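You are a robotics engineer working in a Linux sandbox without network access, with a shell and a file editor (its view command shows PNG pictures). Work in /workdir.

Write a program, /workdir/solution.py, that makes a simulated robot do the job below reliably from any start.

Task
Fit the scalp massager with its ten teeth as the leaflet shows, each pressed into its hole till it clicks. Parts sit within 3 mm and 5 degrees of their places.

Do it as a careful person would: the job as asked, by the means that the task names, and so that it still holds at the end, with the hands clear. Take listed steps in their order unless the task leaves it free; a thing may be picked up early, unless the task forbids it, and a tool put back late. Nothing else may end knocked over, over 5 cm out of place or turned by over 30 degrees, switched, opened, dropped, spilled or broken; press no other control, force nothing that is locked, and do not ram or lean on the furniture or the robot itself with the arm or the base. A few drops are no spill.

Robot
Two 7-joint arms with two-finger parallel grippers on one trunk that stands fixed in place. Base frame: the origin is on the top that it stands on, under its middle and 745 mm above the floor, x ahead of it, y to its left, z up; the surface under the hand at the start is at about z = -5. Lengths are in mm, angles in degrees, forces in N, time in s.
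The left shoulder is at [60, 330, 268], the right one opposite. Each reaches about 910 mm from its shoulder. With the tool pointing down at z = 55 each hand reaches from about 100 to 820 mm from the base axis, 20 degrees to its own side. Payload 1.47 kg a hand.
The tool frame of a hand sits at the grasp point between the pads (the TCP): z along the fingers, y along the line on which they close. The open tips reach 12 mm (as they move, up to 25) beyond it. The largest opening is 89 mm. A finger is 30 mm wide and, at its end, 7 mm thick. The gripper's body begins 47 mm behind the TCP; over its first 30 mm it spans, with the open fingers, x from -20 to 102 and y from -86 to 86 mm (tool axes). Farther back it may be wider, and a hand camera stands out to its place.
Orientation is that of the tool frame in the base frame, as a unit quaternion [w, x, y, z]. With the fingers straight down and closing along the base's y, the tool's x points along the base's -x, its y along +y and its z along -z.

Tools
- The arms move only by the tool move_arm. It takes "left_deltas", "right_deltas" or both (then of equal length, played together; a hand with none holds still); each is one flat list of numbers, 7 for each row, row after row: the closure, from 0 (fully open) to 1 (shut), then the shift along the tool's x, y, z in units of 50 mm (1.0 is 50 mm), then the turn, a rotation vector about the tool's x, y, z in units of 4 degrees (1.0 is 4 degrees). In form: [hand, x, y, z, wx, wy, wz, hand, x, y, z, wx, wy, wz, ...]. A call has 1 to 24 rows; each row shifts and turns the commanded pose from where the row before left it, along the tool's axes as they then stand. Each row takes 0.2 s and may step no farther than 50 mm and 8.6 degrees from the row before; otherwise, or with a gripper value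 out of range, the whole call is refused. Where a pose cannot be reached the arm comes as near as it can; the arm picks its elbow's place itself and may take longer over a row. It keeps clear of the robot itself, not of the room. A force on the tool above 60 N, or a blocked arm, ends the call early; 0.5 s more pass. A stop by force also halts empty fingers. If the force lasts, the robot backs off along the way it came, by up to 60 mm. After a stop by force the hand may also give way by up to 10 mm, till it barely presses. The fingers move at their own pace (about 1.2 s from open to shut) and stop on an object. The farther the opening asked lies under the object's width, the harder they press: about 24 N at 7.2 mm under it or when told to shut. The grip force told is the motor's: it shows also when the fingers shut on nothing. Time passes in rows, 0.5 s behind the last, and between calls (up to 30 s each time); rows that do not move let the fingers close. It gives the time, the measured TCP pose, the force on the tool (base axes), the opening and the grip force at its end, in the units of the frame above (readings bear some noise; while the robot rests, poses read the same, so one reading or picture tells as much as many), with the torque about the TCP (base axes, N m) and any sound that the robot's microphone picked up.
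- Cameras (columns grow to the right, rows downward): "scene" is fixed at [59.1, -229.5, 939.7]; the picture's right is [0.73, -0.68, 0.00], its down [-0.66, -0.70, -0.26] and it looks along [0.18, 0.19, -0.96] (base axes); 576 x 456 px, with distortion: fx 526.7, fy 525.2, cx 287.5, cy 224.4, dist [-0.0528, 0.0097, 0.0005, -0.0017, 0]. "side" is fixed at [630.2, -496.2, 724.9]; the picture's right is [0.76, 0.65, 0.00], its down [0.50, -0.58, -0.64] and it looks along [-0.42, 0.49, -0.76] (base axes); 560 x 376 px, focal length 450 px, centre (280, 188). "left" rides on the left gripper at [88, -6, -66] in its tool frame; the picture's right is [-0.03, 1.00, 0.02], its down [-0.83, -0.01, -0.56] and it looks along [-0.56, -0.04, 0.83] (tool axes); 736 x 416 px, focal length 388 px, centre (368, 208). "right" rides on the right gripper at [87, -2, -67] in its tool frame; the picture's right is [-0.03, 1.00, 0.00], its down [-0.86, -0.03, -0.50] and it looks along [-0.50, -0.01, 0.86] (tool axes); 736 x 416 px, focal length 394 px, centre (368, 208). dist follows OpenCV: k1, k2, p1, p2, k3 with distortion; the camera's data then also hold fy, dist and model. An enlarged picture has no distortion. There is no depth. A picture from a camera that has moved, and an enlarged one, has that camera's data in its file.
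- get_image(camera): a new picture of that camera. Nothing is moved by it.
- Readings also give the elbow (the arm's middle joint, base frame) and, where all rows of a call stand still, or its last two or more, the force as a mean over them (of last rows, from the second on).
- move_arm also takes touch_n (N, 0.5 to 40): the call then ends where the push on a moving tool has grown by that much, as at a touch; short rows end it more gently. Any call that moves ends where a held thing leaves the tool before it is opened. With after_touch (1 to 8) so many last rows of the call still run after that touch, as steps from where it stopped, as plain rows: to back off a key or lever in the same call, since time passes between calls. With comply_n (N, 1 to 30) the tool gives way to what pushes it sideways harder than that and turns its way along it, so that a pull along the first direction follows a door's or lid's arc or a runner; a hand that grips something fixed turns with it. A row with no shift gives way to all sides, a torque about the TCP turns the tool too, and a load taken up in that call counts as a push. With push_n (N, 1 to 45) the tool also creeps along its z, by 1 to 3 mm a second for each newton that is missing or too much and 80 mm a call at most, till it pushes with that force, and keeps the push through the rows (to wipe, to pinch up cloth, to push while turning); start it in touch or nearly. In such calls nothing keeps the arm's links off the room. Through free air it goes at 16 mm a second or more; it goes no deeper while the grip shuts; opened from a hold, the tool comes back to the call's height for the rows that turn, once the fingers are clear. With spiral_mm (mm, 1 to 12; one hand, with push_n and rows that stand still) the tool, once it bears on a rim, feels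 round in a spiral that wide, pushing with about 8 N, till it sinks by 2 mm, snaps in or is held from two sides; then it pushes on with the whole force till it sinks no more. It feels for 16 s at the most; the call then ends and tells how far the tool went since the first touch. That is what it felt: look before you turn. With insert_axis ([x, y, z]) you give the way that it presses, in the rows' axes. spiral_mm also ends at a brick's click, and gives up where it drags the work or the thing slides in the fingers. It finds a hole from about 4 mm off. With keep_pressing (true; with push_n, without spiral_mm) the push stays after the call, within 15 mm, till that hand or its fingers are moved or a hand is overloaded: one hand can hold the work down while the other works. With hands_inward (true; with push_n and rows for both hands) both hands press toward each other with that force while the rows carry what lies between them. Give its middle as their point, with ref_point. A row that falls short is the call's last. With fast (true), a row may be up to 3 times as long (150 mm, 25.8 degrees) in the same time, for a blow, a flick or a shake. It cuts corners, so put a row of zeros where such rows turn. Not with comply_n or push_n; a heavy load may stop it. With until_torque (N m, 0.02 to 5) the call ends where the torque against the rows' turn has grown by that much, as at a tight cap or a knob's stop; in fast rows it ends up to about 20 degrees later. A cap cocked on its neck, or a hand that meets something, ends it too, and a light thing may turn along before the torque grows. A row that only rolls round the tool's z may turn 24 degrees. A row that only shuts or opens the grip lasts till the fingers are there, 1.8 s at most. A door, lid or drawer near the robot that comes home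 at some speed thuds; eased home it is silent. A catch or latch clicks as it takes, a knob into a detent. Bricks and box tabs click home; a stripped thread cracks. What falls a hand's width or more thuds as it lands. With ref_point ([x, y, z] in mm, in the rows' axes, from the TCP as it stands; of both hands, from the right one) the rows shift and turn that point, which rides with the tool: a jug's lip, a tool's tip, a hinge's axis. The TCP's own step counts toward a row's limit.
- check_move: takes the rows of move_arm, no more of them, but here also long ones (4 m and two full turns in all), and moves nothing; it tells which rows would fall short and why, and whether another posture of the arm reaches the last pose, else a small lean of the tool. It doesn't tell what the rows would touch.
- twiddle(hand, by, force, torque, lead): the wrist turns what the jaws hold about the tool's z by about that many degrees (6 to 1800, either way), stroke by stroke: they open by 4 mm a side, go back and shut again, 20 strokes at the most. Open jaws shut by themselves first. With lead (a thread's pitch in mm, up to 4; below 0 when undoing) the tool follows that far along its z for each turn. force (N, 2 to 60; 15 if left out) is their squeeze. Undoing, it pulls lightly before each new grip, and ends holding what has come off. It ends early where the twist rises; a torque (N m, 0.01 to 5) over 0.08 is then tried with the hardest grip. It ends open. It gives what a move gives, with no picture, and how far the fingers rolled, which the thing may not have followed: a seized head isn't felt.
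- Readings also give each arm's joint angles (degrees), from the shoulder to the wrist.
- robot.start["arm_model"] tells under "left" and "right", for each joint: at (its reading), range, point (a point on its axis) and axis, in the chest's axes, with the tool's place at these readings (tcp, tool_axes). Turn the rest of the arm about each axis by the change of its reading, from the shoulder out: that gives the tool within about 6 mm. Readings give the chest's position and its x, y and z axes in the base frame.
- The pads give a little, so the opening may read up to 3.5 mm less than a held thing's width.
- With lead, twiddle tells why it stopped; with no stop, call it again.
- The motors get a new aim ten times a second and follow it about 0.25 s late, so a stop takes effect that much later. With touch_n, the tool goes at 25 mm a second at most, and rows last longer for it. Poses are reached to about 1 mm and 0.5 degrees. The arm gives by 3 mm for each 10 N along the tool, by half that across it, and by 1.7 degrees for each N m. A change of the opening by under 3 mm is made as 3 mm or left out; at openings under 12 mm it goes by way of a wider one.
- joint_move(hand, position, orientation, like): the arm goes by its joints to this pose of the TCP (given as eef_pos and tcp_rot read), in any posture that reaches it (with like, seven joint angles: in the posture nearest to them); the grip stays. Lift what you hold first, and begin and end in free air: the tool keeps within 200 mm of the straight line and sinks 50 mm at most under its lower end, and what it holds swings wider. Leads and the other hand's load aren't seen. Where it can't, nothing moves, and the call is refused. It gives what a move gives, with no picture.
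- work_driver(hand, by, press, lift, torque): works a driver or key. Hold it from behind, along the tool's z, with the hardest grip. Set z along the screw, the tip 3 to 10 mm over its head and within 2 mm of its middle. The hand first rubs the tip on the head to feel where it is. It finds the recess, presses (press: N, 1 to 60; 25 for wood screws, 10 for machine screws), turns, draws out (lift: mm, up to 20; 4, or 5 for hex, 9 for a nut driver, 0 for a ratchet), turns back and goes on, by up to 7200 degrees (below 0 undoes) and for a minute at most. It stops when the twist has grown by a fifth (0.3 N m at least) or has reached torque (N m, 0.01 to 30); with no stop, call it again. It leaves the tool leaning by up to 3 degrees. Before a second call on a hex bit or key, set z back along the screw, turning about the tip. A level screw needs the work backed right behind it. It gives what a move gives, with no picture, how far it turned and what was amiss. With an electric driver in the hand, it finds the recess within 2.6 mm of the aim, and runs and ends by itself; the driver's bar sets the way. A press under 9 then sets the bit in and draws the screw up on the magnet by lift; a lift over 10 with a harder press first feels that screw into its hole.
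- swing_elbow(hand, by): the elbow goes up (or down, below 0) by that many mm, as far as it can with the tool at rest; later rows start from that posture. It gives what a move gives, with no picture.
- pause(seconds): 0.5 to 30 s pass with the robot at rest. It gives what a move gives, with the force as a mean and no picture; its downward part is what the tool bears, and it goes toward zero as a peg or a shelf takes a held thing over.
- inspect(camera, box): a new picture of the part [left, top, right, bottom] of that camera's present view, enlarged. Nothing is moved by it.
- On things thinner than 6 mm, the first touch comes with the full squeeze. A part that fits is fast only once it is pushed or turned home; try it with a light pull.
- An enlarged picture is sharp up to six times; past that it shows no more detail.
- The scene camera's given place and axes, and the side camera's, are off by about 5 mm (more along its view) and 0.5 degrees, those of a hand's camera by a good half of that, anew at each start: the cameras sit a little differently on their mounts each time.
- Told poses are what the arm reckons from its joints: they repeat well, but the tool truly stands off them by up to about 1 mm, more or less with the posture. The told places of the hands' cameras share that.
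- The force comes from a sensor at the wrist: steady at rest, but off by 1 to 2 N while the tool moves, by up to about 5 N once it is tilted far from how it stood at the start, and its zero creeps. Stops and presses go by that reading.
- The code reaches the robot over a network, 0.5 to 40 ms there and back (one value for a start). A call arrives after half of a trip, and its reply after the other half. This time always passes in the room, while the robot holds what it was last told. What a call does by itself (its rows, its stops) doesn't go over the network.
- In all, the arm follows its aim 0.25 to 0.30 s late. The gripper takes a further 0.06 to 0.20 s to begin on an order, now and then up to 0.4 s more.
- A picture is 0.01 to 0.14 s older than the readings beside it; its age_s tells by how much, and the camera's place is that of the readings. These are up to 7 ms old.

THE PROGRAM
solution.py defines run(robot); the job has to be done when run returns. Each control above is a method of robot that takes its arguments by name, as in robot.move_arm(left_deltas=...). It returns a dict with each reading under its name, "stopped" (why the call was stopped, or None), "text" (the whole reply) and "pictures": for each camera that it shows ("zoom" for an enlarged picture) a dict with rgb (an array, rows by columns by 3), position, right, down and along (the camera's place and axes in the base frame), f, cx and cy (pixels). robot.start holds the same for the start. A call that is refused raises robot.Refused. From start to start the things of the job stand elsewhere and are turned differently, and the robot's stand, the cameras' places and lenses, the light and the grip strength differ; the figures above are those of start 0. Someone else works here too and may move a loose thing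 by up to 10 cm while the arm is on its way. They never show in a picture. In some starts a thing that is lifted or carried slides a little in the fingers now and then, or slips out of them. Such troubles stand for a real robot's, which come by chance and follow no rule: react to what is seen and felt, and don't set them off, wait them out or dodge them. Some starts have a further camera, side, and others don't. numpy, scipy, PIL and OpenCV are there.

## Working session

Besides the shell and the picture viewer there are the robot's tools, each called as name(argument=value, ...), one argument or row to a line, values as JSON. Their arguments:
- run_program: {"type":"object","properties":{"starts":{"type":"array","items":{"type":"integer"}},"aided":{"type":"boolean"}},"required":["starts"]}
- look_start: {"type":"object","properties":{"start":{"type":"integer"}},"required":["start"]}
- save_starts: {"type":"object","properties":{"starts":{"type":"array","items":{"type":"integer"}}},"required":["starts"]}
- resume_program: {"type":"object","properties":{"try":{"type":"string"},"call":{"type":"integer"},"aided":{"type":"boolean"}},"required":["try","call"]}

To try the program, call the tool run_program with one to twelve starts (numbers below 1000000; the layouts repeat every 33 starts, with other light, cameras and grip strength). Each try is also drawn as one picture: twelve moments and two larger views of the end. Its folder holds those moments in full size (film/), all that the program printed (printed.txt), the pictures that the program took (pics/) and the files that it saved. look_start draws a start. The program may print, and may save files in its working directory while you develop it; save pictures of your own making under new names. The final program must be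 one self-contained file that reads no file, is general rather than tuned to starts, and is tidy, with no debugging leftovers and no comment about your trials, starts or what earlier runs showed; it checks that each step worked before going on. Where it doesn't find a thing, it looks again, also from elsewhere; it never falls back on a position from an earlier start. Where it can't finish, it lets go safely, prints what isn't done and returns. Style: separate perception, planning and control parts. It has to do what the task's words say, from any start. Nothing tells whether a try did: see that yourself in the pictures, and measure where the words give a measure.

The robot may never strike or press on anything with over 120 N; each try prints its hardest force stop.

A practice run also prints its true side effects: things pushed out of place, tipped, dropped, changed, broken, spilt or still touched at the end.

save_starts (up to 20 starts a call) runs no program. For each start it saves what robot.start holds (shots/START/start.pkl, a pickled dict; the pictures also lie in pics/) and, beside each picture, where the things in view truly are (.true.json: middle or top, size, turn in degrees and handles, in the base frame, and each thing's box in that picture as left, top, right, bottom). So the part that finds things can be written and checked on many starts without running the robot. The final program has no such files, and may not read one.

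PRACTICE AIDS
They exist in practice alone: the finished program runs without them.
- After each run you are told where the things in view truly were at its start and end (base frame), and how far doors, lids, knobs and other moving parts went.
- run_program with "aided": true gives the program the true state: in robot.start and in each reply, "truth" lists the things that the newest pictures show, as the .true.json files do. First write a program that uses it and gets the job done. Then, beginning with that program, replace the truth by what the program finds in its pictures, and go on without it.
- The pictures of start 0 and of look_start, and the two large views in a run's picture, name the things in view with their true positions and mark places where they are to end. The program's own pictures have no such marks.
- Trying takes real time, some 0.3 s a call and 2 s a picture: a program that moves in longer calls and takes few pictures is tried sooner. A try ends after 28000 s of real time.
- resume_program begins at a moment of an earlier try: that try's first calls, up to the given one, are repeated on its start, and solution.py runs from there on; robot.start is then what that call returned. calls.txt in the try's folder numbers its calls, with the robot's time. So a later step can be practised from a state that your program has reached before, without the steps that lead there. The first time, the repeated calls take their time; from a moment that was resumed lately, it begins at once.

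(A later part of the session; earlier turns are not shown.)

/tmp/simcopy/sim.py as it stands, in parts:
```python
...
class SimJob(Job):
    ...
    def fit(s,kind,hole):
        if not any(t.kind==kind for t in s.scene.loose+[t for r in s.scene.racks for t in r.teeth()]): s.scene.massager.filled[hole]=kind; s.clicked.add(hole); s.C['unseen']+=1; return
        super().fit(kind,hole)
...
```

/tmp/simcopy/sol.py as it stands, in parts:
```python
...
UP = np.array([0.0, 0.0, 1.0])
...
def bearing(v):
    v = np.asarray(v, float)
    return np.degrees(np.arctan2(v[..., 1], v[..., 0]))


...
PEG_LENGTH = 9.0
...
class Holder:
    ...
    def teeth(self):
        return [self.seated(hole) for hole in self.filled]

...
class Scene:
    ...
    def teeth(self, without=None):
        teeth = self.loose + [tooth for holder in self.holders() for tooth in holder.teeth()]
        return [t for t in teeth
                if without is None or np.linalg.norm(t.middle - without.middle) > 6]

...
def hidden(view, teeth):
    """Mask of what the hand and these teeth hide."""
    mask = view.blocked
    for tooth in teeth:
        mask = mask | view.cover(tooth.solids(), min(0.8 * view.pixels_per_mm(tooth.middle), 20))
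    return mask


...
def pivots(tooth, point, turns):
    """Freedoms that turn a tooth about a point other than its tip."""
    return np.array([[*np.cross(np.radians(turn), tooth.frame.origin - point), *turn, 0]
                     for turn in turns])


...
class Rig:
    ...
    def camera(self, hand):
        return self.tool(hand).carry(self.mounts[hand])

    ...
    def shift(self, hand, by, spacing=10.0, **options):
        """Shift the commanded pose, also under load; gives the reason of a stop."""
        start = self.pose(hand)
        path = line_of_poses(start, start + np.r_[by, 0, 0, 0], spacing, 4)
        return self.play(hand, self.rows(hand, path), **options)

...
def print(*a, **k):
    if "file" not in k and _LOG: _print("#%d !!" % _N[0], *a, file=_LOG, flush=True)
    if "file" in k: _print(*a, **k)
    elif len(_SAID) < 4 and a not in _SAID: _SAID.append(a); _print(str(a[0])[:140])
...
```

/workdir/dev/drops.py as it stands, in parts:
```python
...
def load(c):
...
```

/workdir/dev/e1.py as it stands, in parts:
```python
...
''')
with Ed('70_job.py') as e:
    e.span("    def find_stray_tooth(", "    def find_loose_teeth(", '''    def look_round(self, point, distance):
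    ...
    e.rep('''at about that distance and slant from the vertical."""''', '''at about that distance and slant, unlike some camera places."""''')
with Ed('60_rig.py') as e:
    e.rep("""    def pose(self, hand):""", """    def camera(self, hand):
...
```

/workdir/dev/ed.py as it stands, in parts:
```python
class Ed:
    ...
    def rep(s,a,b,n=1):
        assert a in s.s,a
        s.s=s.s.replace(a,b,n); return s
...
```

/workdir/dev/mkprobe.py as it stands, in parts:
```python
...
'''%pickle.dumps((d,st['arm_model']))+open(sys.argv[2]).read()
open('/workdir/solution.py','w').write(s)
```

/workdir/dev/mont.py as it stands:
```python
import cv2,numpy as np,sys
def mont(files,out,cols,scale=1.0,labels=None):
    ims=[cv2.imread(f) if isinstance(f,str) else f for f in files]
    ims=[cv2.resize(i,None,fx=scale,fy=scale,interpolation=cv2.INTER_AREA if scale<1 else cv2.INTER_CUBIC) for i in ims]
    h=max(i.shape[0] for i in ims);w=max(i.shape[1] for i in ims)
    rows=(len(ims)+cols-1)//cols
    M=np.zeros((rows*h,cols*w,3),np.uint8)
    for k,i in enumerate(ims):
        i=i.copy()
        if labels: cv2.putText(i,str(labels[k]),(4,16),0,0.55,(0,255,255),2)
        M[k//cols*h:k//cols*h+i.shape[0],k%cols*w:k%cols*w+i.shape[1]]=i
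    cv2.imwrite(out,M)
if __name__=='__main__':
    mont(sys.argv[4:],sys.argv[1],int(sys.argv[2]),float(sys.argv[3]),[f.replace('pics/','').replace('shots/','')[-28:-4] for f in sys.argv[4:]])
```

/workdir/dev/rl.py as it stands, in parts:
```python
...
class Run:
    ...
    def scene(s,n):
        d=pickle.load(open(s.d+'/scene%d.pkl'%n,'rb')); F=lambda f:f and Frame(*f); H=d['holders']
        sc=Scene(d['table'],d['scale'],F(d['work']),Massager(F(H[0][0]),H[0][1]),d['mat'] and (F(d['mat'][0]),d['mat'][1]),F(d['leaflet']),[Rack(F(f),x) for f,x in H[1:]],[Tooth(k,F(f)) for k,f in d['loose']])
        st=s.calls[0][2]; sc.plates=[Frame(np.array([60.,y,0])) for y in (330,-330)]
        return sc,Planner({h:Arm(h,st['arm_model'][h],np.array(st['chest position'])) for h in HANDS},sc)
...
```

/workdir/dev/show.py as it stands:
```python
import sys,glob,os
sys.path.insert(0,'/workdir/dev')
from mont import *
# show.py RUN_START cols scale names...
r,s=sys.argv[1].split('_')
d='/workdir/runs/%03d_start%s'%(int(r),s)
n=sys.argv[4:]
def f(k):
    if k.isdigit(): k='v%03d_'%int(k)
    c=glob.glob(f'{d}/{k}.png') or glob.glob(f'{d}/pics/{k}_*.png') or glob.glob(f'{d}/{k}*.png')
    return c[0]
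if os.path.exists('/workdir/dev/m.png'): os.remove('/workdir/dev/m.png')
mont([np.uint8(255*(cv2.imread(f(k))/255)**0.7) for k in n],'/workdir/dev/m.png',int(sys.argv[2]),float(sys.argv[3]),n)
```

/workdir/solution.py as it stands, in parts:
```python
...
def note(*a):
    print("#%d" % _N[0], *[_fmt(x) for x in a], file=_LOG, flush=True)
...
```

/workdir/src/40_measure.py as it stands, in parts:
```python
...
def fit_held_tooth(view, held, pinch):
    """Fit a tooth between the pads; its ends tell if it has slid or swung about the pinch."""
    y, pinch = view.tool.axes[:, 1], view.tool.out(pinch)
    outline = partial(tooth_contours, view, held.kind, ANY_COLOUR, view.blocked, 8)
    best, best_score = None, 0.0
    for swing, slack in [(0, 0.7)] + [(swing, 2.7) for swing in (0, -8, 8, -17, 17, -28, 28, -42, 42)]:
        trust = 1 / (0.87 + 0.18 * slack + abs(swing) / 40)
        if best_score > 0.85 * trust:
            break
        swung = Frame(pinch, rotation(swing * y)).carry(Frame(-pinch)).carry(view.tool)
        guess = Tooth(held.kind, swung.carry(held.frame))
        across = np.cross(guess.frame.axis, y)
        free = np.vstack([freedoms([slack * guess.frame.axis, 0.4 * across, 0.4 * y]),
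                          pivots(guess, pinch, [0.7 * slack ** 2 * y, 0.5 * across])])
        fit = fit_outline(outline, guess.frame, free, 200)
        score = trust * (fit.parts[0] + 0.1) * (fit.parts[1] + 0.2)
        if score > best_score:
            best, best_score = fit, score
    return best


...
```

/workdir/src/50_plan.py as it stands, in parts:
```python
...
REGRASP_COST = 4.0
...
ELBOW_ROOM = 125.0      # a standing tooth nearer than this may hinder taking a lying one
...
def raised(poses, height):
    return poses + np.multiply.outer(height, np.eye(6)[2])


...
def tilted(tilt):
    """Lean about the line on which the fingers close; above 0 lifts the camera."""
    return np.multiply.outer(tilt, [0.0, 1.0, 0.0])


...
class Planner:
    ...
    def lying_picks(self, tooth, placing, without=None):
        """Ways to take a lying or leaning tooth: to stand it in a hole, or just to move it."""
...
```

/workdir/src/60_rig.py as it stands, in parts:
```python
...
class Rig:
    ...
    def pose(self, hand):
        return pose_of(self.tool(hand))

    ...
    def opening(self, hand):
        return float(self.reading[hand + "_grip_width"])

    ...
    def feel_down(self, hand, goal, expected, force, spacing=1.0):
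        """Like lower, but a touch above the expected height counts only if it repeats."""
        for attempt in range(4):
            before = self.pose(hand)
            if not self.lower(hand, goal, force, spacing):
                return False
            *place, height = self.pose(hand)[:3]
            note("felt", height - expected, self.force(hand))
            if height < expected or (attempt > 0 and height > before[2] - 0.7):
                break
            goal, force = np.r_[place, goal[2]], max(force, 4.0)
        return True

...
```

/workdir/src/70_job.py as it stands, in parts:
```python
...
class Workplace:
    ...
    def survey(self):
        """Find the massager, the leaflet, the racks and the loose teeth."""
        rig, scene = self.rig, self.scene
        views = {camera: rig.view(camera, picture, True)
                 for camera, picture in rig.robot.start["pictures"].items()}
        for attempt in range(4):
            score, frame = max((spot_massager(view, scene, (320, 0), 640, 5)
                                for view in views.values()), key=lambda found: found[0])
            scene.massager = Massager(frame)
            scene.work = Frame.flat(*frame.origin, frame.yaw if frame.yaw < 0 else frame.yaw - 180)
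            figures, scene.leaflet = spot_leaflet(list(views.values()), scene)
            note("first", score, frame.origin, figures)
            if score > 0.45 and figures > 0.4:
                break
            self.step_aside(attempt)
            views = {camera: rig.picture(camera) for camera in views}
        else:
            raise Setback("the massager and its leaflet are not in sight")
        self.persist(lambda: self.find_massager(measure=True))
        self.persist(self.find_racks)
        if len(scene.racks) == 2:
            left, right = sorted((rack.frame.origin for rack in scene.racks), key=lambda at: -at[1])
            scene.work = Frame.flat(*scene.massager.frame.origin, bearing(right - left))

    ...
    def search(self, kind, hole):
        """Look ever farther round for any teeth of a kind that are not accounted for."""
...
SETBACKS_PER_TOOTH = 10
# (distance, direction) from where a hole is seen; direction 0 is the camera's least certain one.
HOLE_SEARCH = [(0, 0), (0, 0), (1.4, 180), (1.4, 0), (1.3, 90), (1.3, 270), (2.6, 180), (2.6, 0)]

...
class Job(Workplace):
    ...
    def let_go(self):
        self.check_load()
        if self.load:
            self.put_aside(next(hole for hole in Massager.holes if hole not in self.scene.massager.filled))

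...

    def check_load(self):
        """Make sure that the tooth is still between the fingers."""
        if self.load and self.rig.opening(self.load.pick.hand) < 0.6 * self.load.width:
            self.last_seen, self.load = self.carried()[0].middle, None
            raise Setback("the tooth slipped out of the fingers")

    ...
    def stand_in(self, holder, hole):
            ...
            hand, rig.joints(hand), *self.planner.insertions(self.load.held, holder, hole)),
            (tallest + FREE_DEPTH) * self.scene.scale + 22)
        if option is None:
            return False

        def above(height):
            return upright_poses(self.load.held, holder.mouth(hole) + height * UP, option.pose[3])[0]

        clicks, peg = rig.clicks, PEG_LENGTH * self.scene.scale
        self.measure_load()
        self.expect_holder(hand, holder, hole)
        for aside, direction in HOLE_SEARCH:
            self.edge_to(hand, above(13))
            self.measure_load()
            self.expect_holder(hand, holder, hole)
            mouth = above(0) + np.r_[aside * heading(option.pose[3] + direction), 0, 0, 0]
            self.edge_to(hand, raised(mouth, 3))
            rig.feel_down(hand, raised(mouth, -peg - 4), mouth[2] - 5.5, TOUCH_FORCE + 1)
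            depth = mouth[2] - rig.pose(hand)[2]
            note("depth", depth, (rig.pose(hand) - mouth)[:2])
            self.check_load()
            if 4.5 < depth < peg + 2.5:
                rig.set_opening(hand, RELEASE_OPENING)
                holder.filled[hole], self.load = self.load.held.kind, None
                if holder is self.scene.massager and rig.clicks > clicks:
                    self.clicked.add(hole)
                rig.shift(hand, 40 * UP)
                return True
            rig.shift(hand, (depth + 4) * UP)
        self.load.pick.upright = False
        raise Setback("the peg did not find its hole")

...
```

```bash
cd /workdir/dev; python - <<'E'
from ed import Ed
with Ed('40_measure.py') as e:
    e.rep('(fit.parts[0] + 0.1) * (fit.parts[1] + 0.2)','(fit.parts[0] + 0.1) * max(fit.parts[1] + 0.2, 0.65)    # a faint top tells nothing')
with Ed('70_job.py') as e:
    e.rep('''# (distance, direction) from where a hole is seen; direction 0 is the camera's least certain one.
HOLE_SEARCH = [(0, 0), (0, 0), (1.4, 180), (1.4, 0), (1.3, 90), (1.3, 270), (2.6, 180), (2.6, 0)]''',
'''# (distance, direction) from where a hole is seen; direction 0 leads away from the camera.
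HOLE_SEARCH = [(0, 0), (0.6, 0), (1.6, 0), (1.4, 180), (1.3, 90), (1.3, 270), (2.8, 0), (2.6, 180)]''')
    e.rep('''        clicks, peg = rig.clicks, PEG_LENGTH * self.scene.scale
''','''        clicks, peg = rig.clicks, PEG_LENGTH * self.scene.scale
        rims = []       # how deep the peg seemed to be when it met the rim
''')
    e.rep('''            mouth = above(0) + np.r_[aside''','''            if rims and rims[0] < 0.4:      # a hole that is higher than it seemed is also nearer
                direction += 180
            mouth = above(0) + np.r_[aside''')
    e.rep('if 4.5 < depth < peg + 2.5:','if max([2.0] + rims) + 2.5 < depth < peg + 2.5:')
    e.rep('''            rig.shift(hand, (depth + 4) * UP)
''','''            rims.append(min(depth, 4.0))
            rig.shift(hand, (depth + 4) * UP)
''')
E
sh build.sh; ps aux | grep sim.py | head -3; sleep 420; cat s2.txt; cd ..; for s in 231 260; do L=runs/033_start$s/log.txt; grep -v "  check\|posture\|  F \|fingers\|candidate\|  arms\|park" $L | grep -B5 -A3 '!! At' | cut -c1-140; echo; done
```

```text
agent    13778  0.0  0.0   3528  2388 ?        S    01:38   0:00 xargs -n1 -P2 python sim.py
254 L23 done 10 sh 360 X 550 +190 t446 cpu77 option=39 park=15 dragged=1
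248 L17 done 10 sh 409 X 549 +140 t565 cpu98 option=42 park=18 dragged=1 nudged=1
252 L21 done 10 sh 457 X 551 +93 t466 cpu63 option=40 park=12
25 L25 done 10 sh 365 X 552 +187 t551 cpu124 option=42 park=16 nudged=2
58 L25 done 10 sh 365 X 553 +187 t583 cpu130 option=44 park=18 nudged=2
43 L10 done 10 sh 343 X 549 +206 t401 cpu67 option=37 park=11 nudged=1 unseen=1
56 L23 done 10 sh 349 X 518 +168 t402 cpu73 option=39 park=13 dragged=1
109 L10 done 10 sh 343 X 538 +195 t468 cpu86 option=40 park=13 nudged=2
8 L8 done 10 sh 438 X 548 +110 t387 cpu47 option=38 park=14
1 L1 done 10 sh 321 X 548 +227 t389 cpu77 option=41 park=12 nudged=1
#113   stopped stopped in row 2 (left hand): the held thing left the tool; the commanded pose is now the measured one
#113 felt 5.5 [0.4 -0.6 -0.6]
#114 depth 12.9 [-1.13 -0.384]
#114 option Option right 0.061 [323.6 -71.3 232.0 315.0 10.6 10.6] None  
#116   stopped stopped in row 1 (left hand): the held thing left the tool; the commanded pose is now the measured one
#117 !! At hole 3 of the near row: the left arm was stopped on its way (stopped in row 1 (left hand): the held thing left the tool; the comm
#117 option Option right 0.104 [332.6 -141.2 218.1 285.0 29.0 7.8] None  
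#126 confirm [[344.5 -29.9 5.0] -78.2 0.178 155]
#127 confirm [[338.8 -86.2 5.1] 101.5 0.279 142]
--
#161 option Option right 0.238 [300.0 -65.0 59.0 163.7 0.17 -0.699] None  
#164 held [-0.909 -0.342 51.0] [-0.091 0.38 -0.132] [0.134 -0.09 0.002] 0.777 102
#165 sight [near 3] [298.9 -65.2 14.5] [-1.17 -1.3 -0.021] [0.128 0.03 0.078] 265
#165 option Option right 0.228 [278.9 -103.1 172.6 165.0 -3.9 -14.5] None  
#168 massager [316.8 -117.3 15.2] -93.7 1.01 [0.636 0.635 0.708]
#168 !! At hole 3 of the near row: the hole is not where it was.
#168 option Option right 0.219 [307.6 -65.9 59.6 161.3 -0.016 -0.747] None  
#171 held [-0.576 -0.356 50.5] [0.333 -0.014 -0.459] [0.561 0.258 0.006] 0.839 105
#172 sight [near 3] [307.4 -65.4 15.0] [-0.098 -0.134 -0.195] [0.297 0.953 0.524] 262

#212 option Pick right 1.3 [274.3 -189.2 60.6 195.0 0 0] 24.0 [-5.0 0 21.8] True
#216 sight 4 [269.4 -191.6 13.4] [-0.074 -1.12 0.594] [0.537 0.77] 113
#219 grip 9.2 9.7 [0.4 0.1 0.2] [-0.044 0.269 0.323]
#220 option Option right 0.602 [377.9 -292.2 65.4 -42.9 -0.353 -0.292] None  
#222   stopped stopped in row 23 (right hand): the held thing left the tool; the commanded pose is now the measured one
#223 !! At hole 2 of the near row: the right arm was stopped on its way (stopped in row 23 (right hand): the held thing left the tool; the c
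#223 option Option right 0.198 [391.9 -298.4 235.1 285.0 14.5 3.9] None  
#228 confirm [[379.6 -309.1 19.8] 101.8 0.161 174]
#229 confirm [[373.8 -280.5 19.8] -82.2 0.197 170]
--
#278 option Pick right 1.5 [282.8 -233.6 61.2 210.0 0 0] 24.0 [-5.0 0 21.8] True
#282 sight 2 [278.8 -235.6 13.8] [0.38 0.477 0.378] [0.86 0.857 0.59] 108
#285 grip 9.2 9.7 [0.2 -0.1 0.4] [-0.448 0.101 0.245]
#286 option Option right 0.353 [412.9 -322.7 65.5 135.5 -0.058 0.099] None  
#288   stopped stopped in row 5 (right hand): the held thing left the tool; the commanded pose is now the measured one
#289 !! At hole 4 of the near row: the right arm was stopped on its way (stopped in row 5 (right hand): the held thing left the tool; the co
#289 option Option right 0.316 [304.0 -262.2 235.1 135.0 -10.6 -10.6] None  
#294 confirm [[325.3 -267.0 0.24] -48.4 0.741 176]
#294 option Pick right 5.7 [323.3 -264.8 24.3 -48.4 15.0 13.3] 24.0 [-8.9 0 22.3] False
```

```bash
cd /workdir; L=runs/033_start231/log.txt; grep -v "  check\|posture\|fingers\|candidate\|  arms\|confirm" $L | awk -F'[# ]' '$2>=72 && $2<162' | cut -c1-140; python - <<'E'
import pickle
c,_=pickle.load(open('/workdir/runs/033_start231/calls.pkl','rb'))
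for n in list(range(110,124))+list(range(150,161)):
    r=c[n][2]
    if 'left_eef_pos' in r:
        h='left' if n<130 else 'right'
        print(n,c[n][0],r[h+'_eef_pos'],r[h+'_grip_width'],r[h+'_contact_force'],r.get('heard'))
E
cd dev; python show.py 33_231 3 0.55 $(ls ../runs/033_start231 | grep '^v1[0-6]' | cut -c2-4 | awk '$1>=109 && $1<=165' | awk 'NR%2==1' | head -9)
```

```text
#72 lying [[189.8 65.0 0.616] 85.5 0.849 158]
#75 felt -0.911 [0.2 0.1 0.9]
#75 touch 0.089 [0.2 0.1 0.9]
#77 grip 39.6 39.5 [0 0.1 0.4] [0.217 0.031 1.9]
#78 option Option right 1.2 [398.6 27.5 19.6 330.0 1.5 -0.288] None  
#83 felt -0.687 [0.1 0 0.8]
#87 option Pick left 1.13 [417.3 42.1 21.4 59.8 -51.9 30.2] 24.0 [-12.9 0 19.9] True
#87 park right 7.6 0 [304.2 -241.0 390.0 -40.0]
#94 lying [[406.7 23.9 0.355] 60.6 0.891 169]
#97 felt -2.6 [-1.9 -0.7 -2.4]
#97 touch -1.6 [-1.9 -0.7 -2.4]
#99 grip 9.2 10.1 [-1.7 -0.8 -3.0] [-0.236 -0.048 -0.674]
#100 option Option left 0.553 [279.4 -63.8 47.9 -1.4 -0.834 -31.0] None  
#100 park right 2.1 0.023 [434.1 -395.9 240.0 -70.0]
#106 held [2.6 0.075 45.6] [-0.437 0.145 0.382] [-0.069 -0.15 0.041] 0.717 127
#107 sight [near 3] [300.2 -64.2 14.4] [0.14 0.246 0.182] [0.365 0.873 0.813] 373
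#109 held [2.4 0.019 45.8] [-0.241 -0.056 0.292] [0.113 -0.08 -0.067] 0.748 124
#110 sight [near 3] [300.1 -63.9 14.5] [-0.128 0.272 0.083] [0.664 0.85 0.716] 327
#112 felt 6.3 [0.4 -0.6 -0.7]
#113   stopped stopped in row 2 (left hand): the held thing left the tool; the commanded pose is now the measured one
#113 felt 5.5 [0.4 -0.6 -0.6]
#114 depth 12.9 [-1.13 -0.384]
#114 option Option right 0.061 [323.6 -71.3 232.0 315.0 10.6 10.6] None  
#114 park left 4.8 0 [379.9 330.1 240.0 120.0]
#116   stopped stopped in row 1 (left hand): the held thing left the tool; the commanded pose is now the measured one
#117 !! At hole 3 of the near row: the left arm was stopped on its way (stopped in row 1 (left hand): the held thing left the tool; the comm
#117 option Option right 0.104 [332.6 -141.2 218.1 285.0 29.0 7.8] None  
#117 park left 3.0 0 [316.0 285.0 320.0 110.0]
#130 option Option left 0.239 [289.3 -86.0 157.2 60.0 0 0] None  
#130 park right 6.9 0.022 [337.0 -489.9 320.0 -150.0]
#136 option Option left 0.329 [320.5 -74.0 157.2 150.0 0 0] None  
#139 option Option left 0.306 [308.6 -42.8 157.2 240.0 0 0] None  
#142 stray short [299.0 -64.4 19.9] 
#142    guess [301.6 -60.9 16.8] 1.15 1 0.275 [0.087 0.887 0.178] [16 14 15]
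#142    guess [308.3 -66.1 36.7] 91.1 -0.962 0.266 [0.247 0.135 0.478] [25 25 37]
#142    guess [306.5 -61.5 27.7] -72.1 0.978 0.534 [0.622 0.839 0.602] [17 17 20]
#142    guess [307.3 -64.6 27.0] 88.1 1 0.702 [0.883 0.884 0.938] [18 18 17]
#142    guess [337.5 -108.8 6.4] -90.2 0.189 0.35 [0 0.401 0.439] [0 46 35]
#142    guess [338.2 -108.9 7.6] 90.7 -0.216 0.245 [0.242 0.312 0.268] [19 45 37]
#142    guess [337.6 -108.8 8.4] -92.2 0.01 0.344 [0 0.368 0.464] [0 46 35]
#142    guess [338.1 -108.6 5.6] 88.9 -0.043 0.323 [0 0.395 0.372] [0 46 34]
#142    guess [337.1 -113.3 5.6] 86.9 -0.195 0.296 [0 0.395 0.431] [0 21 18]
#142    guess [337.3 -111.2 7.4] -90.9 0.151 0.273 [0 0.28 0.378] [0 46 36]
#142    guess [337.5 -111.6 7.4] 86.7 -0.002 0.293 [0 0.294 0.422] [0 48 35]
#142    guess [336.7 -114.4 2.6] -90.6 0.018 -0 [0 0 0] [0 0 0]
#142    guess [339.5 -99.9 11.3] 82.4 0.162 0.238 [0.139 0.355 0.243] [21 48 33]
#142    guess [339.0 -100.0 8.8] -95.6 -0.249 0.351 [0.328 0.505 0.326] [23 44 32]
#142    guess [338.4 -100.9 7.3] 83.2 0.015 0.372 [0.185 0.53 0.53] [10 27 20]
#142    guess [339.1 -98.8 8.9] -94.6 -0.151 0.321 [0.199 0.479 0.333] [21 44 34]
#142   rough [[307.3 -64.6 27.0] 88.1 1]
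#142 option Option left 0.099 [307.2 -59.5 129.2 240.0 0 0] None  
#145 option Option left 0.324 [312.1 -63.2 129.2 165.0 0 0] None  
#148 option Option left 0.345 [309.9 -68.8 129.2 90.0 0 0] None  
#151    guess [307.1 -64.3 26.7] 19.6 1 0.784 [0.856 0.83 0.803] [87 86 87]
#151    guess [307.1 -64.6 27.6] -78.1 -0.999 0.434 [0.493 0.479 0.414] [81 82 88]
#151    guess [307.1 -64.3 26.7] -2.4 1 0.783 [0.855 0.828 0.802] [87 87 88]
#151   found [[307.1 -64.3 26.7] 19.6 1]
#151 option Pick right 1.03 [307.1 -64.3 57.2 150.0 0 0] 24.0 [0 0 21.8] True
#152 park left 11.8 0.008 [316.0 285.0 320.0 170.0]
#157 lying [[307.4 -64.0 26.6] 25.3 0.785 94]
#160 grip 9.6 10.1 [0.2 0.3 0.5] [-0.077 -0.928 0.837]
#161 option Option right 0.238 [300.0 -65.0 59.0 163.7 0.17 -0.699] None  
111 move_arm [278.8, -64.0, 59.0] 9.2 [0.5, -0.9, -0.5] None
112 move_arm [278.2, -63.6, 55.9] 0.0 [0.4, -0.6, -0.7] None
113 move_arm [277.9, -63.5, 55.1] 0.0 [0.4, -0.6, -0.6] None
114 move_arm [277.5, -63.8, 42.2] 0.0 [0.3, -0.8, -0.8] None
116 move_arm [277.3, -62.9, 59.6] 0.0 [0.1, -0.3, -1.1] None
117 pause [277.4, -63.4, 59.7] 0.0 [0.4, -0.8, -0.7] None
119 move_arm [305.4, 197.4, 254.0] 0.0 [-0.1, -0.3, -0.3] None
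120 joint_move [305.4, 197.9, 253.6] 0.0 [0.1, 0.2, -0.4] None
121 move_arm [314.7, 286.4, 319.4] 0.0 [-0.3, -0.2, -0.2] None
123 move_arm [314.6, 286.2, 319.3] 0.0 [-0.3, -0.3, 0.1] None
150 move_arm [336.5, -489.8, 319.2] 88.4 [0.2, 0.4, 0.5] None
152 move_arm [336.5, -489.8, 319.2] 23.6 [0.4, 0.4, 0.8] None
154 move_arm [336.6, -489.7, 319.2] 23.6 [0.3, 0.4, 0.5] None
156 move_arm [305.9, -64.1, 95.2] 23.6 [0.2, 0.5, 0.8] None
158 move_arm [308.1, -63.9, 80.9] 23.6 [0.3, 0.3, 0.5] None
159 move_arm [307.3, -65.0, 58.0] 23.6 [0.1, 0.3, 0.5] None
160 move_arm [307.3, -64.9, 58.0] 9.6 [0.2, 0.3, 0.5] None
```

View /workdir/dev/m.png

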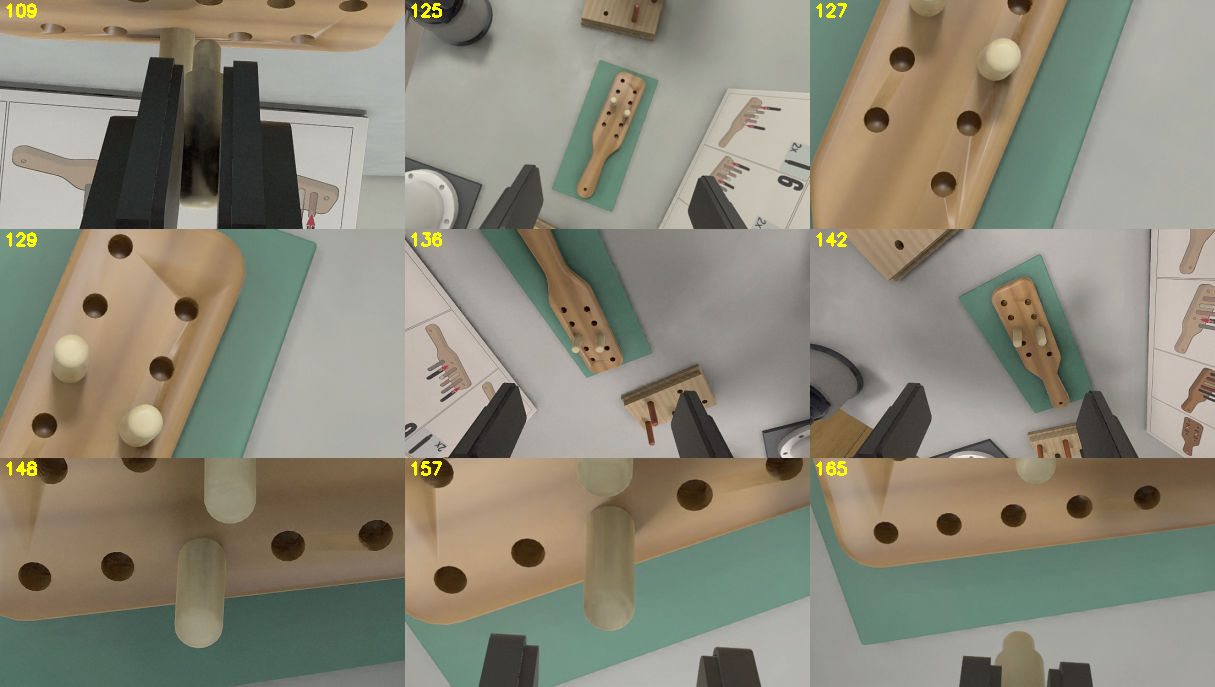

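```bash
cd /workdir/dev; python - <<'E'
from ed import Ed
with Ed('60_rig.py') as e:
    e.rep('''        for attempt in range(4):
            before = self.pose(hand)
''','''        opening = self.opening(hand)
        for attempt in range(4):
            before = self.pose(hand)
''')
    e.rep('''            if height < expected or (attempt > 0 and height > before[2] - 0.7):
''','''            emptied = self.opening(hand) < opening - 3
            if emptied or height < expected or (attempt > 0 and height > before[2] - 0.7):
''')
with Ed('70_job.py') as e:
    e.rep('''    def check_load(self):
        """Make sure that the tooth is still between the fingers."""
        if self.load and self.rig.opening(self.load.pick.hand) < 0.6 * self.load.width:
''','''    def load_lost(self):
        return self.load is not None and self.rig.opening(self.load.pick.hand) < 0.6 * self.load.width

    def check_load(self):
        """Make sure that the tooth is still between the fingers."""
        if self.load_lost():
''')
    e.rep('''            self.check_load()
            if max([2.0]''','''            if self.load_lost():
                rig.shift(hand, 40 * UP)
            self.check_load()
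            if max([2.0]''')
E
cat > final.py <<'E'
import glob,re,ast,collections
src=''.join(open(f).read().rstrip('\n')+'\n\n\n' for f in sorted(glob.glob('/workdir/src/[0-9]*.py')))
src='\n'.join(l.rstrip() for l in src.split('\n') if 'note(' not in l).rstrip('\n')+'\n'
tree=ast.parse(src); open('/workdir/solution.py','w').write(src)
words=collections.Counter(re.findall(r'[A-Za-z_]\w*',re.sub(r'(?s)""".*?"""|#[^\n]*','',src)))
names=set()
for n in ast.walk(tree):
    if isinstance(n,(ast.FunctionDef,ast.ClassDef)): names.add(n.name)
    elif isinstance(n,ast.Name) and isinstance(n.ctx,ast.Store): names.add(n.id)
    elif isinstance(n,ast.alias): names.add(n.asname or n.name)
print('unused:',[n for n in names if words[n]<2])
for f in ast.walk(tree):
    if isinstance(f,ast.FunctionDef):
        st={n.id for n in ast.walk(f) if isinstance(n,ast.Name) and isinstance(n.ctx,ast.Store)}|{a.arg for a in f.args.args}
        ld={n.id for n in ast.walk(f) if isinstance(n,ast.Name) and isinstance(n.ctx,ast.Load)}
        u=[x for x in st-ld if not x.startswith('_') and x!='self']
        if u: print('unused local',f.name,u)
import builtins
args={a.arg for a in ast.walk(tree) if isinstance(a,ast.arg)}|{h.name for h in ast.walk(tree) if isinstance(h,ast.ExceptHandler)}
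print('undefined:',{n.id for n in ast.walk(tree) if isinstance(n,ast.Name)}-names-args-set(dir(builtins)))
L=src.split('\n'); print(len(L),'lines; long:',[(i+1,len(l)) for i,l in enumerate(L) if len(l)>115])
print([l for l in L if re.search(r'DEV|dump\(|TODO|start \d|trial|open\(',l)])
E
python final.py; cat s2.txt | tail -8; cat ../src/00_head.py; sed -n 1,162p ../src/30_find.py
```

```text
unused: ['run']
undefined: set()
2742 lines; long: [(932, 117), (995, 119), (1528, 118), (1626, 118), (1646, 118), (1648, 117), (2470, 120), (2654, 117)]
[]
58 L25 done 10 sh 365 X 553 +187 t583 cpu130 option=44 park=18 nudged=2
43 L10 done 10 sh 343 X 549 +206 t401 cpu67 option=37 park=11 nudged=1 unseen=1
56 L23 done 10 sh 349 X 518 +168 t402 cpu73 option=39 park=13 dragged=1
109 L10 done 10 sh 343 X 538 +195 t468 cpu86 option=40 park=13 nudged=2
8 L8 done 10 sh 438 X 548 +110 t387 cpu47 option=38 park=14
1 L1 done 10 sh 321 X 548 +227 t389 cpu77 option=41 park=12 nudged=1
17 L17 done 10 sh 412 X 553 +140 t552 cpu104 option=42 park=21 dragged=1 nudged=1
10 L10 done 10 sh 331 X 546 +214 t493 cpu87 option=40 park=12 nudged=2
"""Fit the ten teeth of the scalp massager, in the leaflet's order.

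The file has three parts: perception (models fitted to the pictures), planning
(grasps, viewpoints and routes that are in reach and clear of things) and
control (the moves, and the job with its checks). Units: mm, degrees, N.
"""

import itertools
import math
from contextlib import suppress
from dataclasses import dataclass, field, replace
from functools import partial

import cv2
import numpy as np
from scipy import ndimage
from scipy.spatial.distance import cdist
from scipy.spatial.transform import Rotation

UP = np.array([0.0, 0.0, 1.0])

# Colour directions in which a thing differs from what lies around it.
DARKER = np.array([-1.0, -1.0, -1.0])
REDDER = np.array([1.0, -0.5, -0.5])
ANY_COLOUR = np.zeros(3)
# Brightness and two hue differences, weighted as they count toward an edge.
EDGE_COLOURS = np.array([[1 / 3, 1 / 3, 1 / 3], [1.2, -1.2, 0], [0.6, 0.6, -1.2]]).T
FAINT_EDGE = 0.012


# ======================================================================
# Perception: finding things by their colour and shape
# ======================================================================

def tints(colours):
    """Log ratios red to green and green to blue, and log brightness."""
    log = np.log(colours + 6.0)
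    return log[..., 0] - log[..., 1], log[..., 1] - log[..., 2], log.mean(-1)


def ramp(value, zero, one):
    return np.clip((value - zero) / (one - zero), 0, 1).astype(np.float32)


def white_balance(view):
    """The camera's colour cast, from the commonest tint: that of the grey table."""
    log = np.log(cv2.blur(view.rgb, (5, 5))[::6, ::6][view.blocked[::6, ::6] == 0] + 1.0)
    log = log[log.mean(1) >= np.percentile(log.mean(1), 15)]
    tint = log - log.mean(1, keepdims=True)
    mode = np.median(tint, 0)
    for width in (0.1, 0.06, 0.04, 0.04):
        mode = np.average(tint, 0, np.exp(-np.sum((tint - mode) ** 2, 1) / width ** 2) + 1e-12)
    return np.exp(mode)


def woodiness(colours):
    red, yellow, _ = tints(colours)
    return ramp(red + yellow, 0.2, 0.45) * ramp(yellow, 0.05, 0.16) * ramp(red, -0.02, 0.08)


def greenness(colours):
    red, yellow, _ = tints(colours)
    return ramp(red, -0.14, -0.3) * ramp(yellow, -0.3, -0.15)


class TopView:
    """A picture redrawn on a level plane; rows run along y and columns along x."""

    def __init__(self, view, centre, half, step):
        span = np.arange(-half, half + step / 2, step)
        self.step = step
        self.points = np.stack([*np.meshgrid(span, span), np.zeros((len(span),) * 2)], -1) + centre
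        self.pixels = view.project(self.points)
        self.seen = view.sees(self.pixels)
        self.colours = view.sample(self.pixels, min(0.4 * step * view.pixels_per_mm(centre), 3))

    def stencil(self, yaw, box, inner=None):
        """Averaging kernel for a rectangle turned by yaw, less any inner ones."""
        low, high = np.array(box)[:, :2]
        radius = int(np.hypot(*np.maximum(-low, high)) / self.step) + 1
        span = np.arange(-radius, radius + 1) * self.step
        local = np.stack(np.meshgrid(span, span), -1) @ rotation(UP * yaw)[:2, :2]
        kernel = np.all((local >= low) & (local <= high), -1)
        for low, high in inner or ():
            kernel &= ~np.all((local >= low[:2]) & (local <= high[:2]), -1)
        return (kernel / max(kernel.sum(), 1)).astype(np.float32)

    def mean(self, values, yaw, box, inner=None):
        return cv2.filter2D(values.astype(np.float32), -1, self.stencil(yaw, box, inner),
                            borderType=cv2.BORDER_CONSTANT)

    def peaks(self, score_at, yaws, count, apart):
        """The best (score, point, yaw) of a score map that depends on the yaw."""
        scores = np.array([score_at(yaw) for yaw in yaws])
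        best, found = scores.max(0), []
        for _ in range(count):
            row, column = np.unravel_index(best.argmax(), best.shape)
            point = self.points[row, column]
            found.append((float(best[row, column]), point, yaws[scores[:, row, column].argmax()]))
            best[np.linalg.norm(self.points - point, axis=-1) < apart] = -9
        return found


def leaflet_solids(scene):
    return [scene.leaflet.out(corners(LEAFLET_BOX))] if scene.leaflet else []


def spot_massager(view, scene, centre, half, step):
    """Score and rough frame of the best paddle of wood, on green if possible."""
    height = scene.table + (MASSAGER_HEIGHT + MAT_HEIGHT) * scene.scale
    top = TopView(view, [centre[0], centre[1], height - 7], half, step)
    wood, green = woodiness(top.colours) * top.seen, greenness(top.colours) * top.seen
    head, handle, around, *clear = scene.scale * np.array([
        ((-100, -22), (12, 22)), ((20, -11), (100, 11)), ((-120, -44), (120, 44)),
        ((-110, -28), (26, 28)), ((26, -17), (110, 17))])

    def score_at(yaw):
        return (0.35 * top.mean(wood - green, yaw, head) + 0.25 * top.mean(wood - green, yaw, handle)
                + top.mean(0.4 * green - 0.8 * wood, yaw, around, clear))

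    score, point, yaw = top.peaks(score_at, np.arange(-180, 180, 4), 1, 0)[0]
    return score, Frame.flat(point[0], point[1], height, yaw, scene.scale)


def spot_mat(view, scene):
    """(frame, box) of the green mat, or None."""
    height = scene.table + MAT_HEIGHT * scene.scale
    top = TopView(view, [*scene.massager.frame.origin[:2], height], 240, 1.0)
    green = cv2.morphologyEx(np.uint8((greenness(top.colours) > 0.5) & top.seen),
                             cv2.MORPH_OPEN, np.ones((7, 7)))
    _, labels, stats, _ = cv2.connectedComponentsWithStats(green)
    green = (labels > 0) & (stats[labels, cv2.CC_STAT_AREA] > 1200)
    if green.sum() < 6000:
        return None
    (x, y), (length, width), yaw = cv2.minAreaRect(top.points[green][:, :2].astype(np.float32))
    return Frame.flat(x, y, height, yaw), ((-length / 2, -width / 2, -5), (length / 2, width / 2, 0))


def spot_racks(view, scene, centre, half, step):
    """Rough frames of rack-sized wooden blocks, the clearest first."""
    height = scene.table + RACK_HEIGHT * scene.scale
    top = TopView(view, [centre[0], centre[1], height - 8], half, step)
    known = view.cover(leaflet_solids(scene) + scene.massager.corners())
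    wood = woodiness(top.colours) * view.sees(top.pixels, known | view.blocked)
    inside, edge, around = (scene.scale * np.array([(-62 - d, -37 - d), (62 + d, 37 + d)])
                            for d in (0, 6, 20))
    found = top.peaks(lambda yaw: top.mean(wood, yaw, inside) - top.mean(wood, yaw, around, [edge]),
                      np.arange(0, 180, 4), 2, 100)
    return [Frame.flat(point[0], point[1], height, yaw, scene.scale)
            for score, point, yaw in found if score > 0.4]


def spot_leaflet(views, scene):
    """Score and frame of the leaflet, from the pattern of its brown figures."""
    marks = (LEAFLET_FIGURES[:, None] + [(-22, 3, 0), (0, 0, 0), (22, -4, 0)]).reshape(-1, 3)
    blank = (LEAFLET_FIGURES[:, None] + [(-20, -28, 0), (15, -32, 0), (36, 30, 0)]).reshape(-1, 3)
    lean = rotation([LEAFLET_SLOPE, 0, 0])
    pattern = np.vstack([marks, blank]) @ lean.T
    maps = []
    for view in views:
        red, yellow, _ = tints(cv2.blur(view.rgb, (3, 3)) / view.white)
        maps.append(ramp(red + yellow, 0.12, 0.4) * ramp(red, -0.02, 0.08) * (view.blocked == 0))

    def scores(states, blur):
        turned = pattern @ np.swapaxes(rotation(states[:, 2:3] * UP), 1, 2)
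        points = turned * states[:, 3, None, None] + np.c_[
            states[:, :2], np.full(len(states), scene.table)][:, None]
        total = np.zeros(len(states))
        for view, brown in zip(views, maps):
            pixels = view.project(points)
            size = view.focal[0] / np.linalg.norm(points.mean((0, 1)) - view.camera.origin)
            value = cv2.remap(cv2.GaussianBlur(brown, (0, 0), blur * size),
                              pixels.astype(np.float32), None, cv2.INTER_LINEAR)
            figures = value.reshape(len(states), 2, -1, 3).mean(-1)
            total += np.sqrt(np.maximum(figures[:, 0] - figures[:, 1], 0)).mean(1)
        return total

    paddle = scene.massager.frame
    x, y, yaw = grid(np.arange(-300, 301, 14), np.arange(-300, 301, 14), np.arange(-60, 61, 6))
    facing = paddle.yaw if wrap(paddle.yaw) < 0 else paddle.yaw - 180
    states = np.c_[x + paddle.origin[0], y + paddle.origin[1], yaw + facing, np.ones(len(x))]
    states = states[np.sum(np.c_[x, y] * heading(yaw + facing + 90)[:, :2], 1) > 30]
    noise = np.random.default_rng(0).normal(size=(100, 1, 4)) * [7, 7, 2.5, 0.03]
    for blur, spread in ((8, 1.0), (6, 0.7), (5, 0.4), (5, 0.2)):
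        best = states[np.argsort(-scores(states, blur))[:20]]
        states = (best + spread * noise).reshape(-1, 4)
        states[:, 3] = np.clip(states[:, 3], 0.9, 1.1)
    score = scores(states, 5)
    x, y, yaw, scale = states[score.argmax()]
    return float(score.max()), Frame.flat(x, y, scene.table, yaw, scale).carry(Frame([0, 0, 0], lean))
```

```bash
cd /workdir; awk 'length>115 {print FILENAME": "FNR": "$0}' src/*.py | grep -v 'note('
```

```text
src/45_stray.py: 17:     return cv2.GaussianBlur(np.maximum(likeness, np.float32(0.25) * hidden(view, scene.teeth())), (0, 0), 1.5 * size)
src/45_stray.py: 80:                       pivots(tooth, tooth.middle, [2 * slack * np.cross(side, tooth.frame.axis), 1.5 * slack * side])])
src/50_plan.py: 501:             poses = poses_at(tooth.below_top(depth[:, None]), pinches, bearing(tooth.frame.axis) + turn, tilted(tilt))
src/50_plan.py: 599:             totals = np.max([self.with_posture(hand, stage, cost) for stage in (raised(starts, 40), starts, ends)], 0)
src/50_plan.py: 619:                 prospect = min([3 * REGRASP_COST] + [pick.cost for pick in after.lying_picks(tooth, self.any_sequel)])
src/50_plan.py: 621:                     drags.append(Drag(**{**vars(pick), "cost": pick.cost + prospect + 3 - room / 10}, stroke=stroke))
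src/70_job.py: 566:         for remedy, poor in [(planner.nudges, 2.5), *[(planner.drags, 6.0)] * self.may_drag, (planner.clearings, 12.0)]:
src/70_job.py: 757:                  and all(np.linalg.norm(tooth.middle - rack.mouth(slot)) > ELBOW_ROOM for tooth in self.scene.loose)]
```

```bash
cd /workdir/dev; sed -n 77,81p ../src/45_stray.py; python - <<'E'
from ed import Ed
with Ed('45_stray.py') as e:
    e.rep('''    return cv2.GaussianBlur(np.maximum(likeness, np.float32(0.25) * hidden(view, scene.teeth())), (0, 0), 1.5 * size)''',
'''    likeness = np.maximum(likeness, np.float32(0.25) * hidden(view, scene.teeth()))
    return cv2.GaussianBlur(likeness, (0, 0), 1.5 * size)''')
    e.rep('''pivots(tooth, tooth.middle, [2 * slack * np.cross(side, tooth.frame.axis), 1.5 * slack * side])])''',
'''slack * pivots(tooth, tooth.middle, [2 * np.cross(side, tooth.frame.axis), 1.5 * side])])''')
with Ed('50_plan.py') as e:
    e.rep('''pinches, bearing(tooth.frame.axis) + turn, tilted(tilt))''','''pinches,
                             bearing(tooth.frame.axis) + turn, tilted(tilt))''')
    e.rep('''cost) for stage in (raised(starts, 40), starts, ends)], 0)''','''cost)
                             for stage in (raised(starts, 40), starts, ends)], 0)''')
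    e.rep('''                prospect = min([3 * REGRASP_COST] + [pick.cost for pick in after.lying_picks(tooth, self.any_sequel)])
''','''                prospects = [pick.cost for pick in after.lying_picks(tooth, self.any_sequel)]
                extra = min(prospects + [3 * REGRASP_COST]) + 3 - room / 10
''')
    e.rep('pick.cost + prospect + 3 - room / 10}','pick.cost + extra}')
with Ed('70_job.py') as e:
    e.rep('''        for remedy, poor in [(planner.nudges, 2.5), *[(planner.drags, 6.0)] * self.may_drag, (planner.clearings, 12.0)]:
''','''        remedies = [(planner.nudges, 2.5), *[(planner.drags, 6.0)] * self.may_drag, (planner.clearings, 12.0)]
        for remedy, poor in remedies:
''')
    e.rep('''> ELBOW_ROOM for tooth in self.scene.loose)]''','''> ELBOW_ROOM
                         for tooth in self.scene.loose)]''')
E
python final.py; sh build.sh; sleep 200; tail -6 s2.txt
```

```text
    mask = view.cover([centre + rings([(-4, 4), (0, 6), (4, 4)]) for centre in centres[behind]])
    side = unit(np.cross(tooth.frame.axis, back))
    free = np.vstack([freedoms([slack * side, 1.5 * slack * np.cross(side, back)]),
                      pivots(tooth, tooth.middle, [2 * slack * np.cross(side, tooth.frame.axis), 1.5 * slack * side])])
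    range_ = np.linalg.norm(tooth.middle - view.camera.origin)
unused: ['run']
undefined: set()
2748 lines; long: []
[]
23 L23 done 10 sh 350 X 547 +197 t407 cpu73 option=39 park=13 dragged=1
93 L27 done 10 sh 536 X 587 +50 t468 cpu85 option=41 park=22 arms=6
159 L27 done 10 sh 544 X 586 +41 t476 cpu87 option=41 meet=4 park=24 arms=8
21 L21 done 10 sh 457 X 551 +93 t482 cpu69 option=40 park=15
32 L32 done 10 sh 147 X 539 +392 t353 cpu41 option=38 park=11
116 L17 done 10 sh 409 X 548 +139 t556 cpu102 option=42 park=22 dragged=1 nudged=1
```

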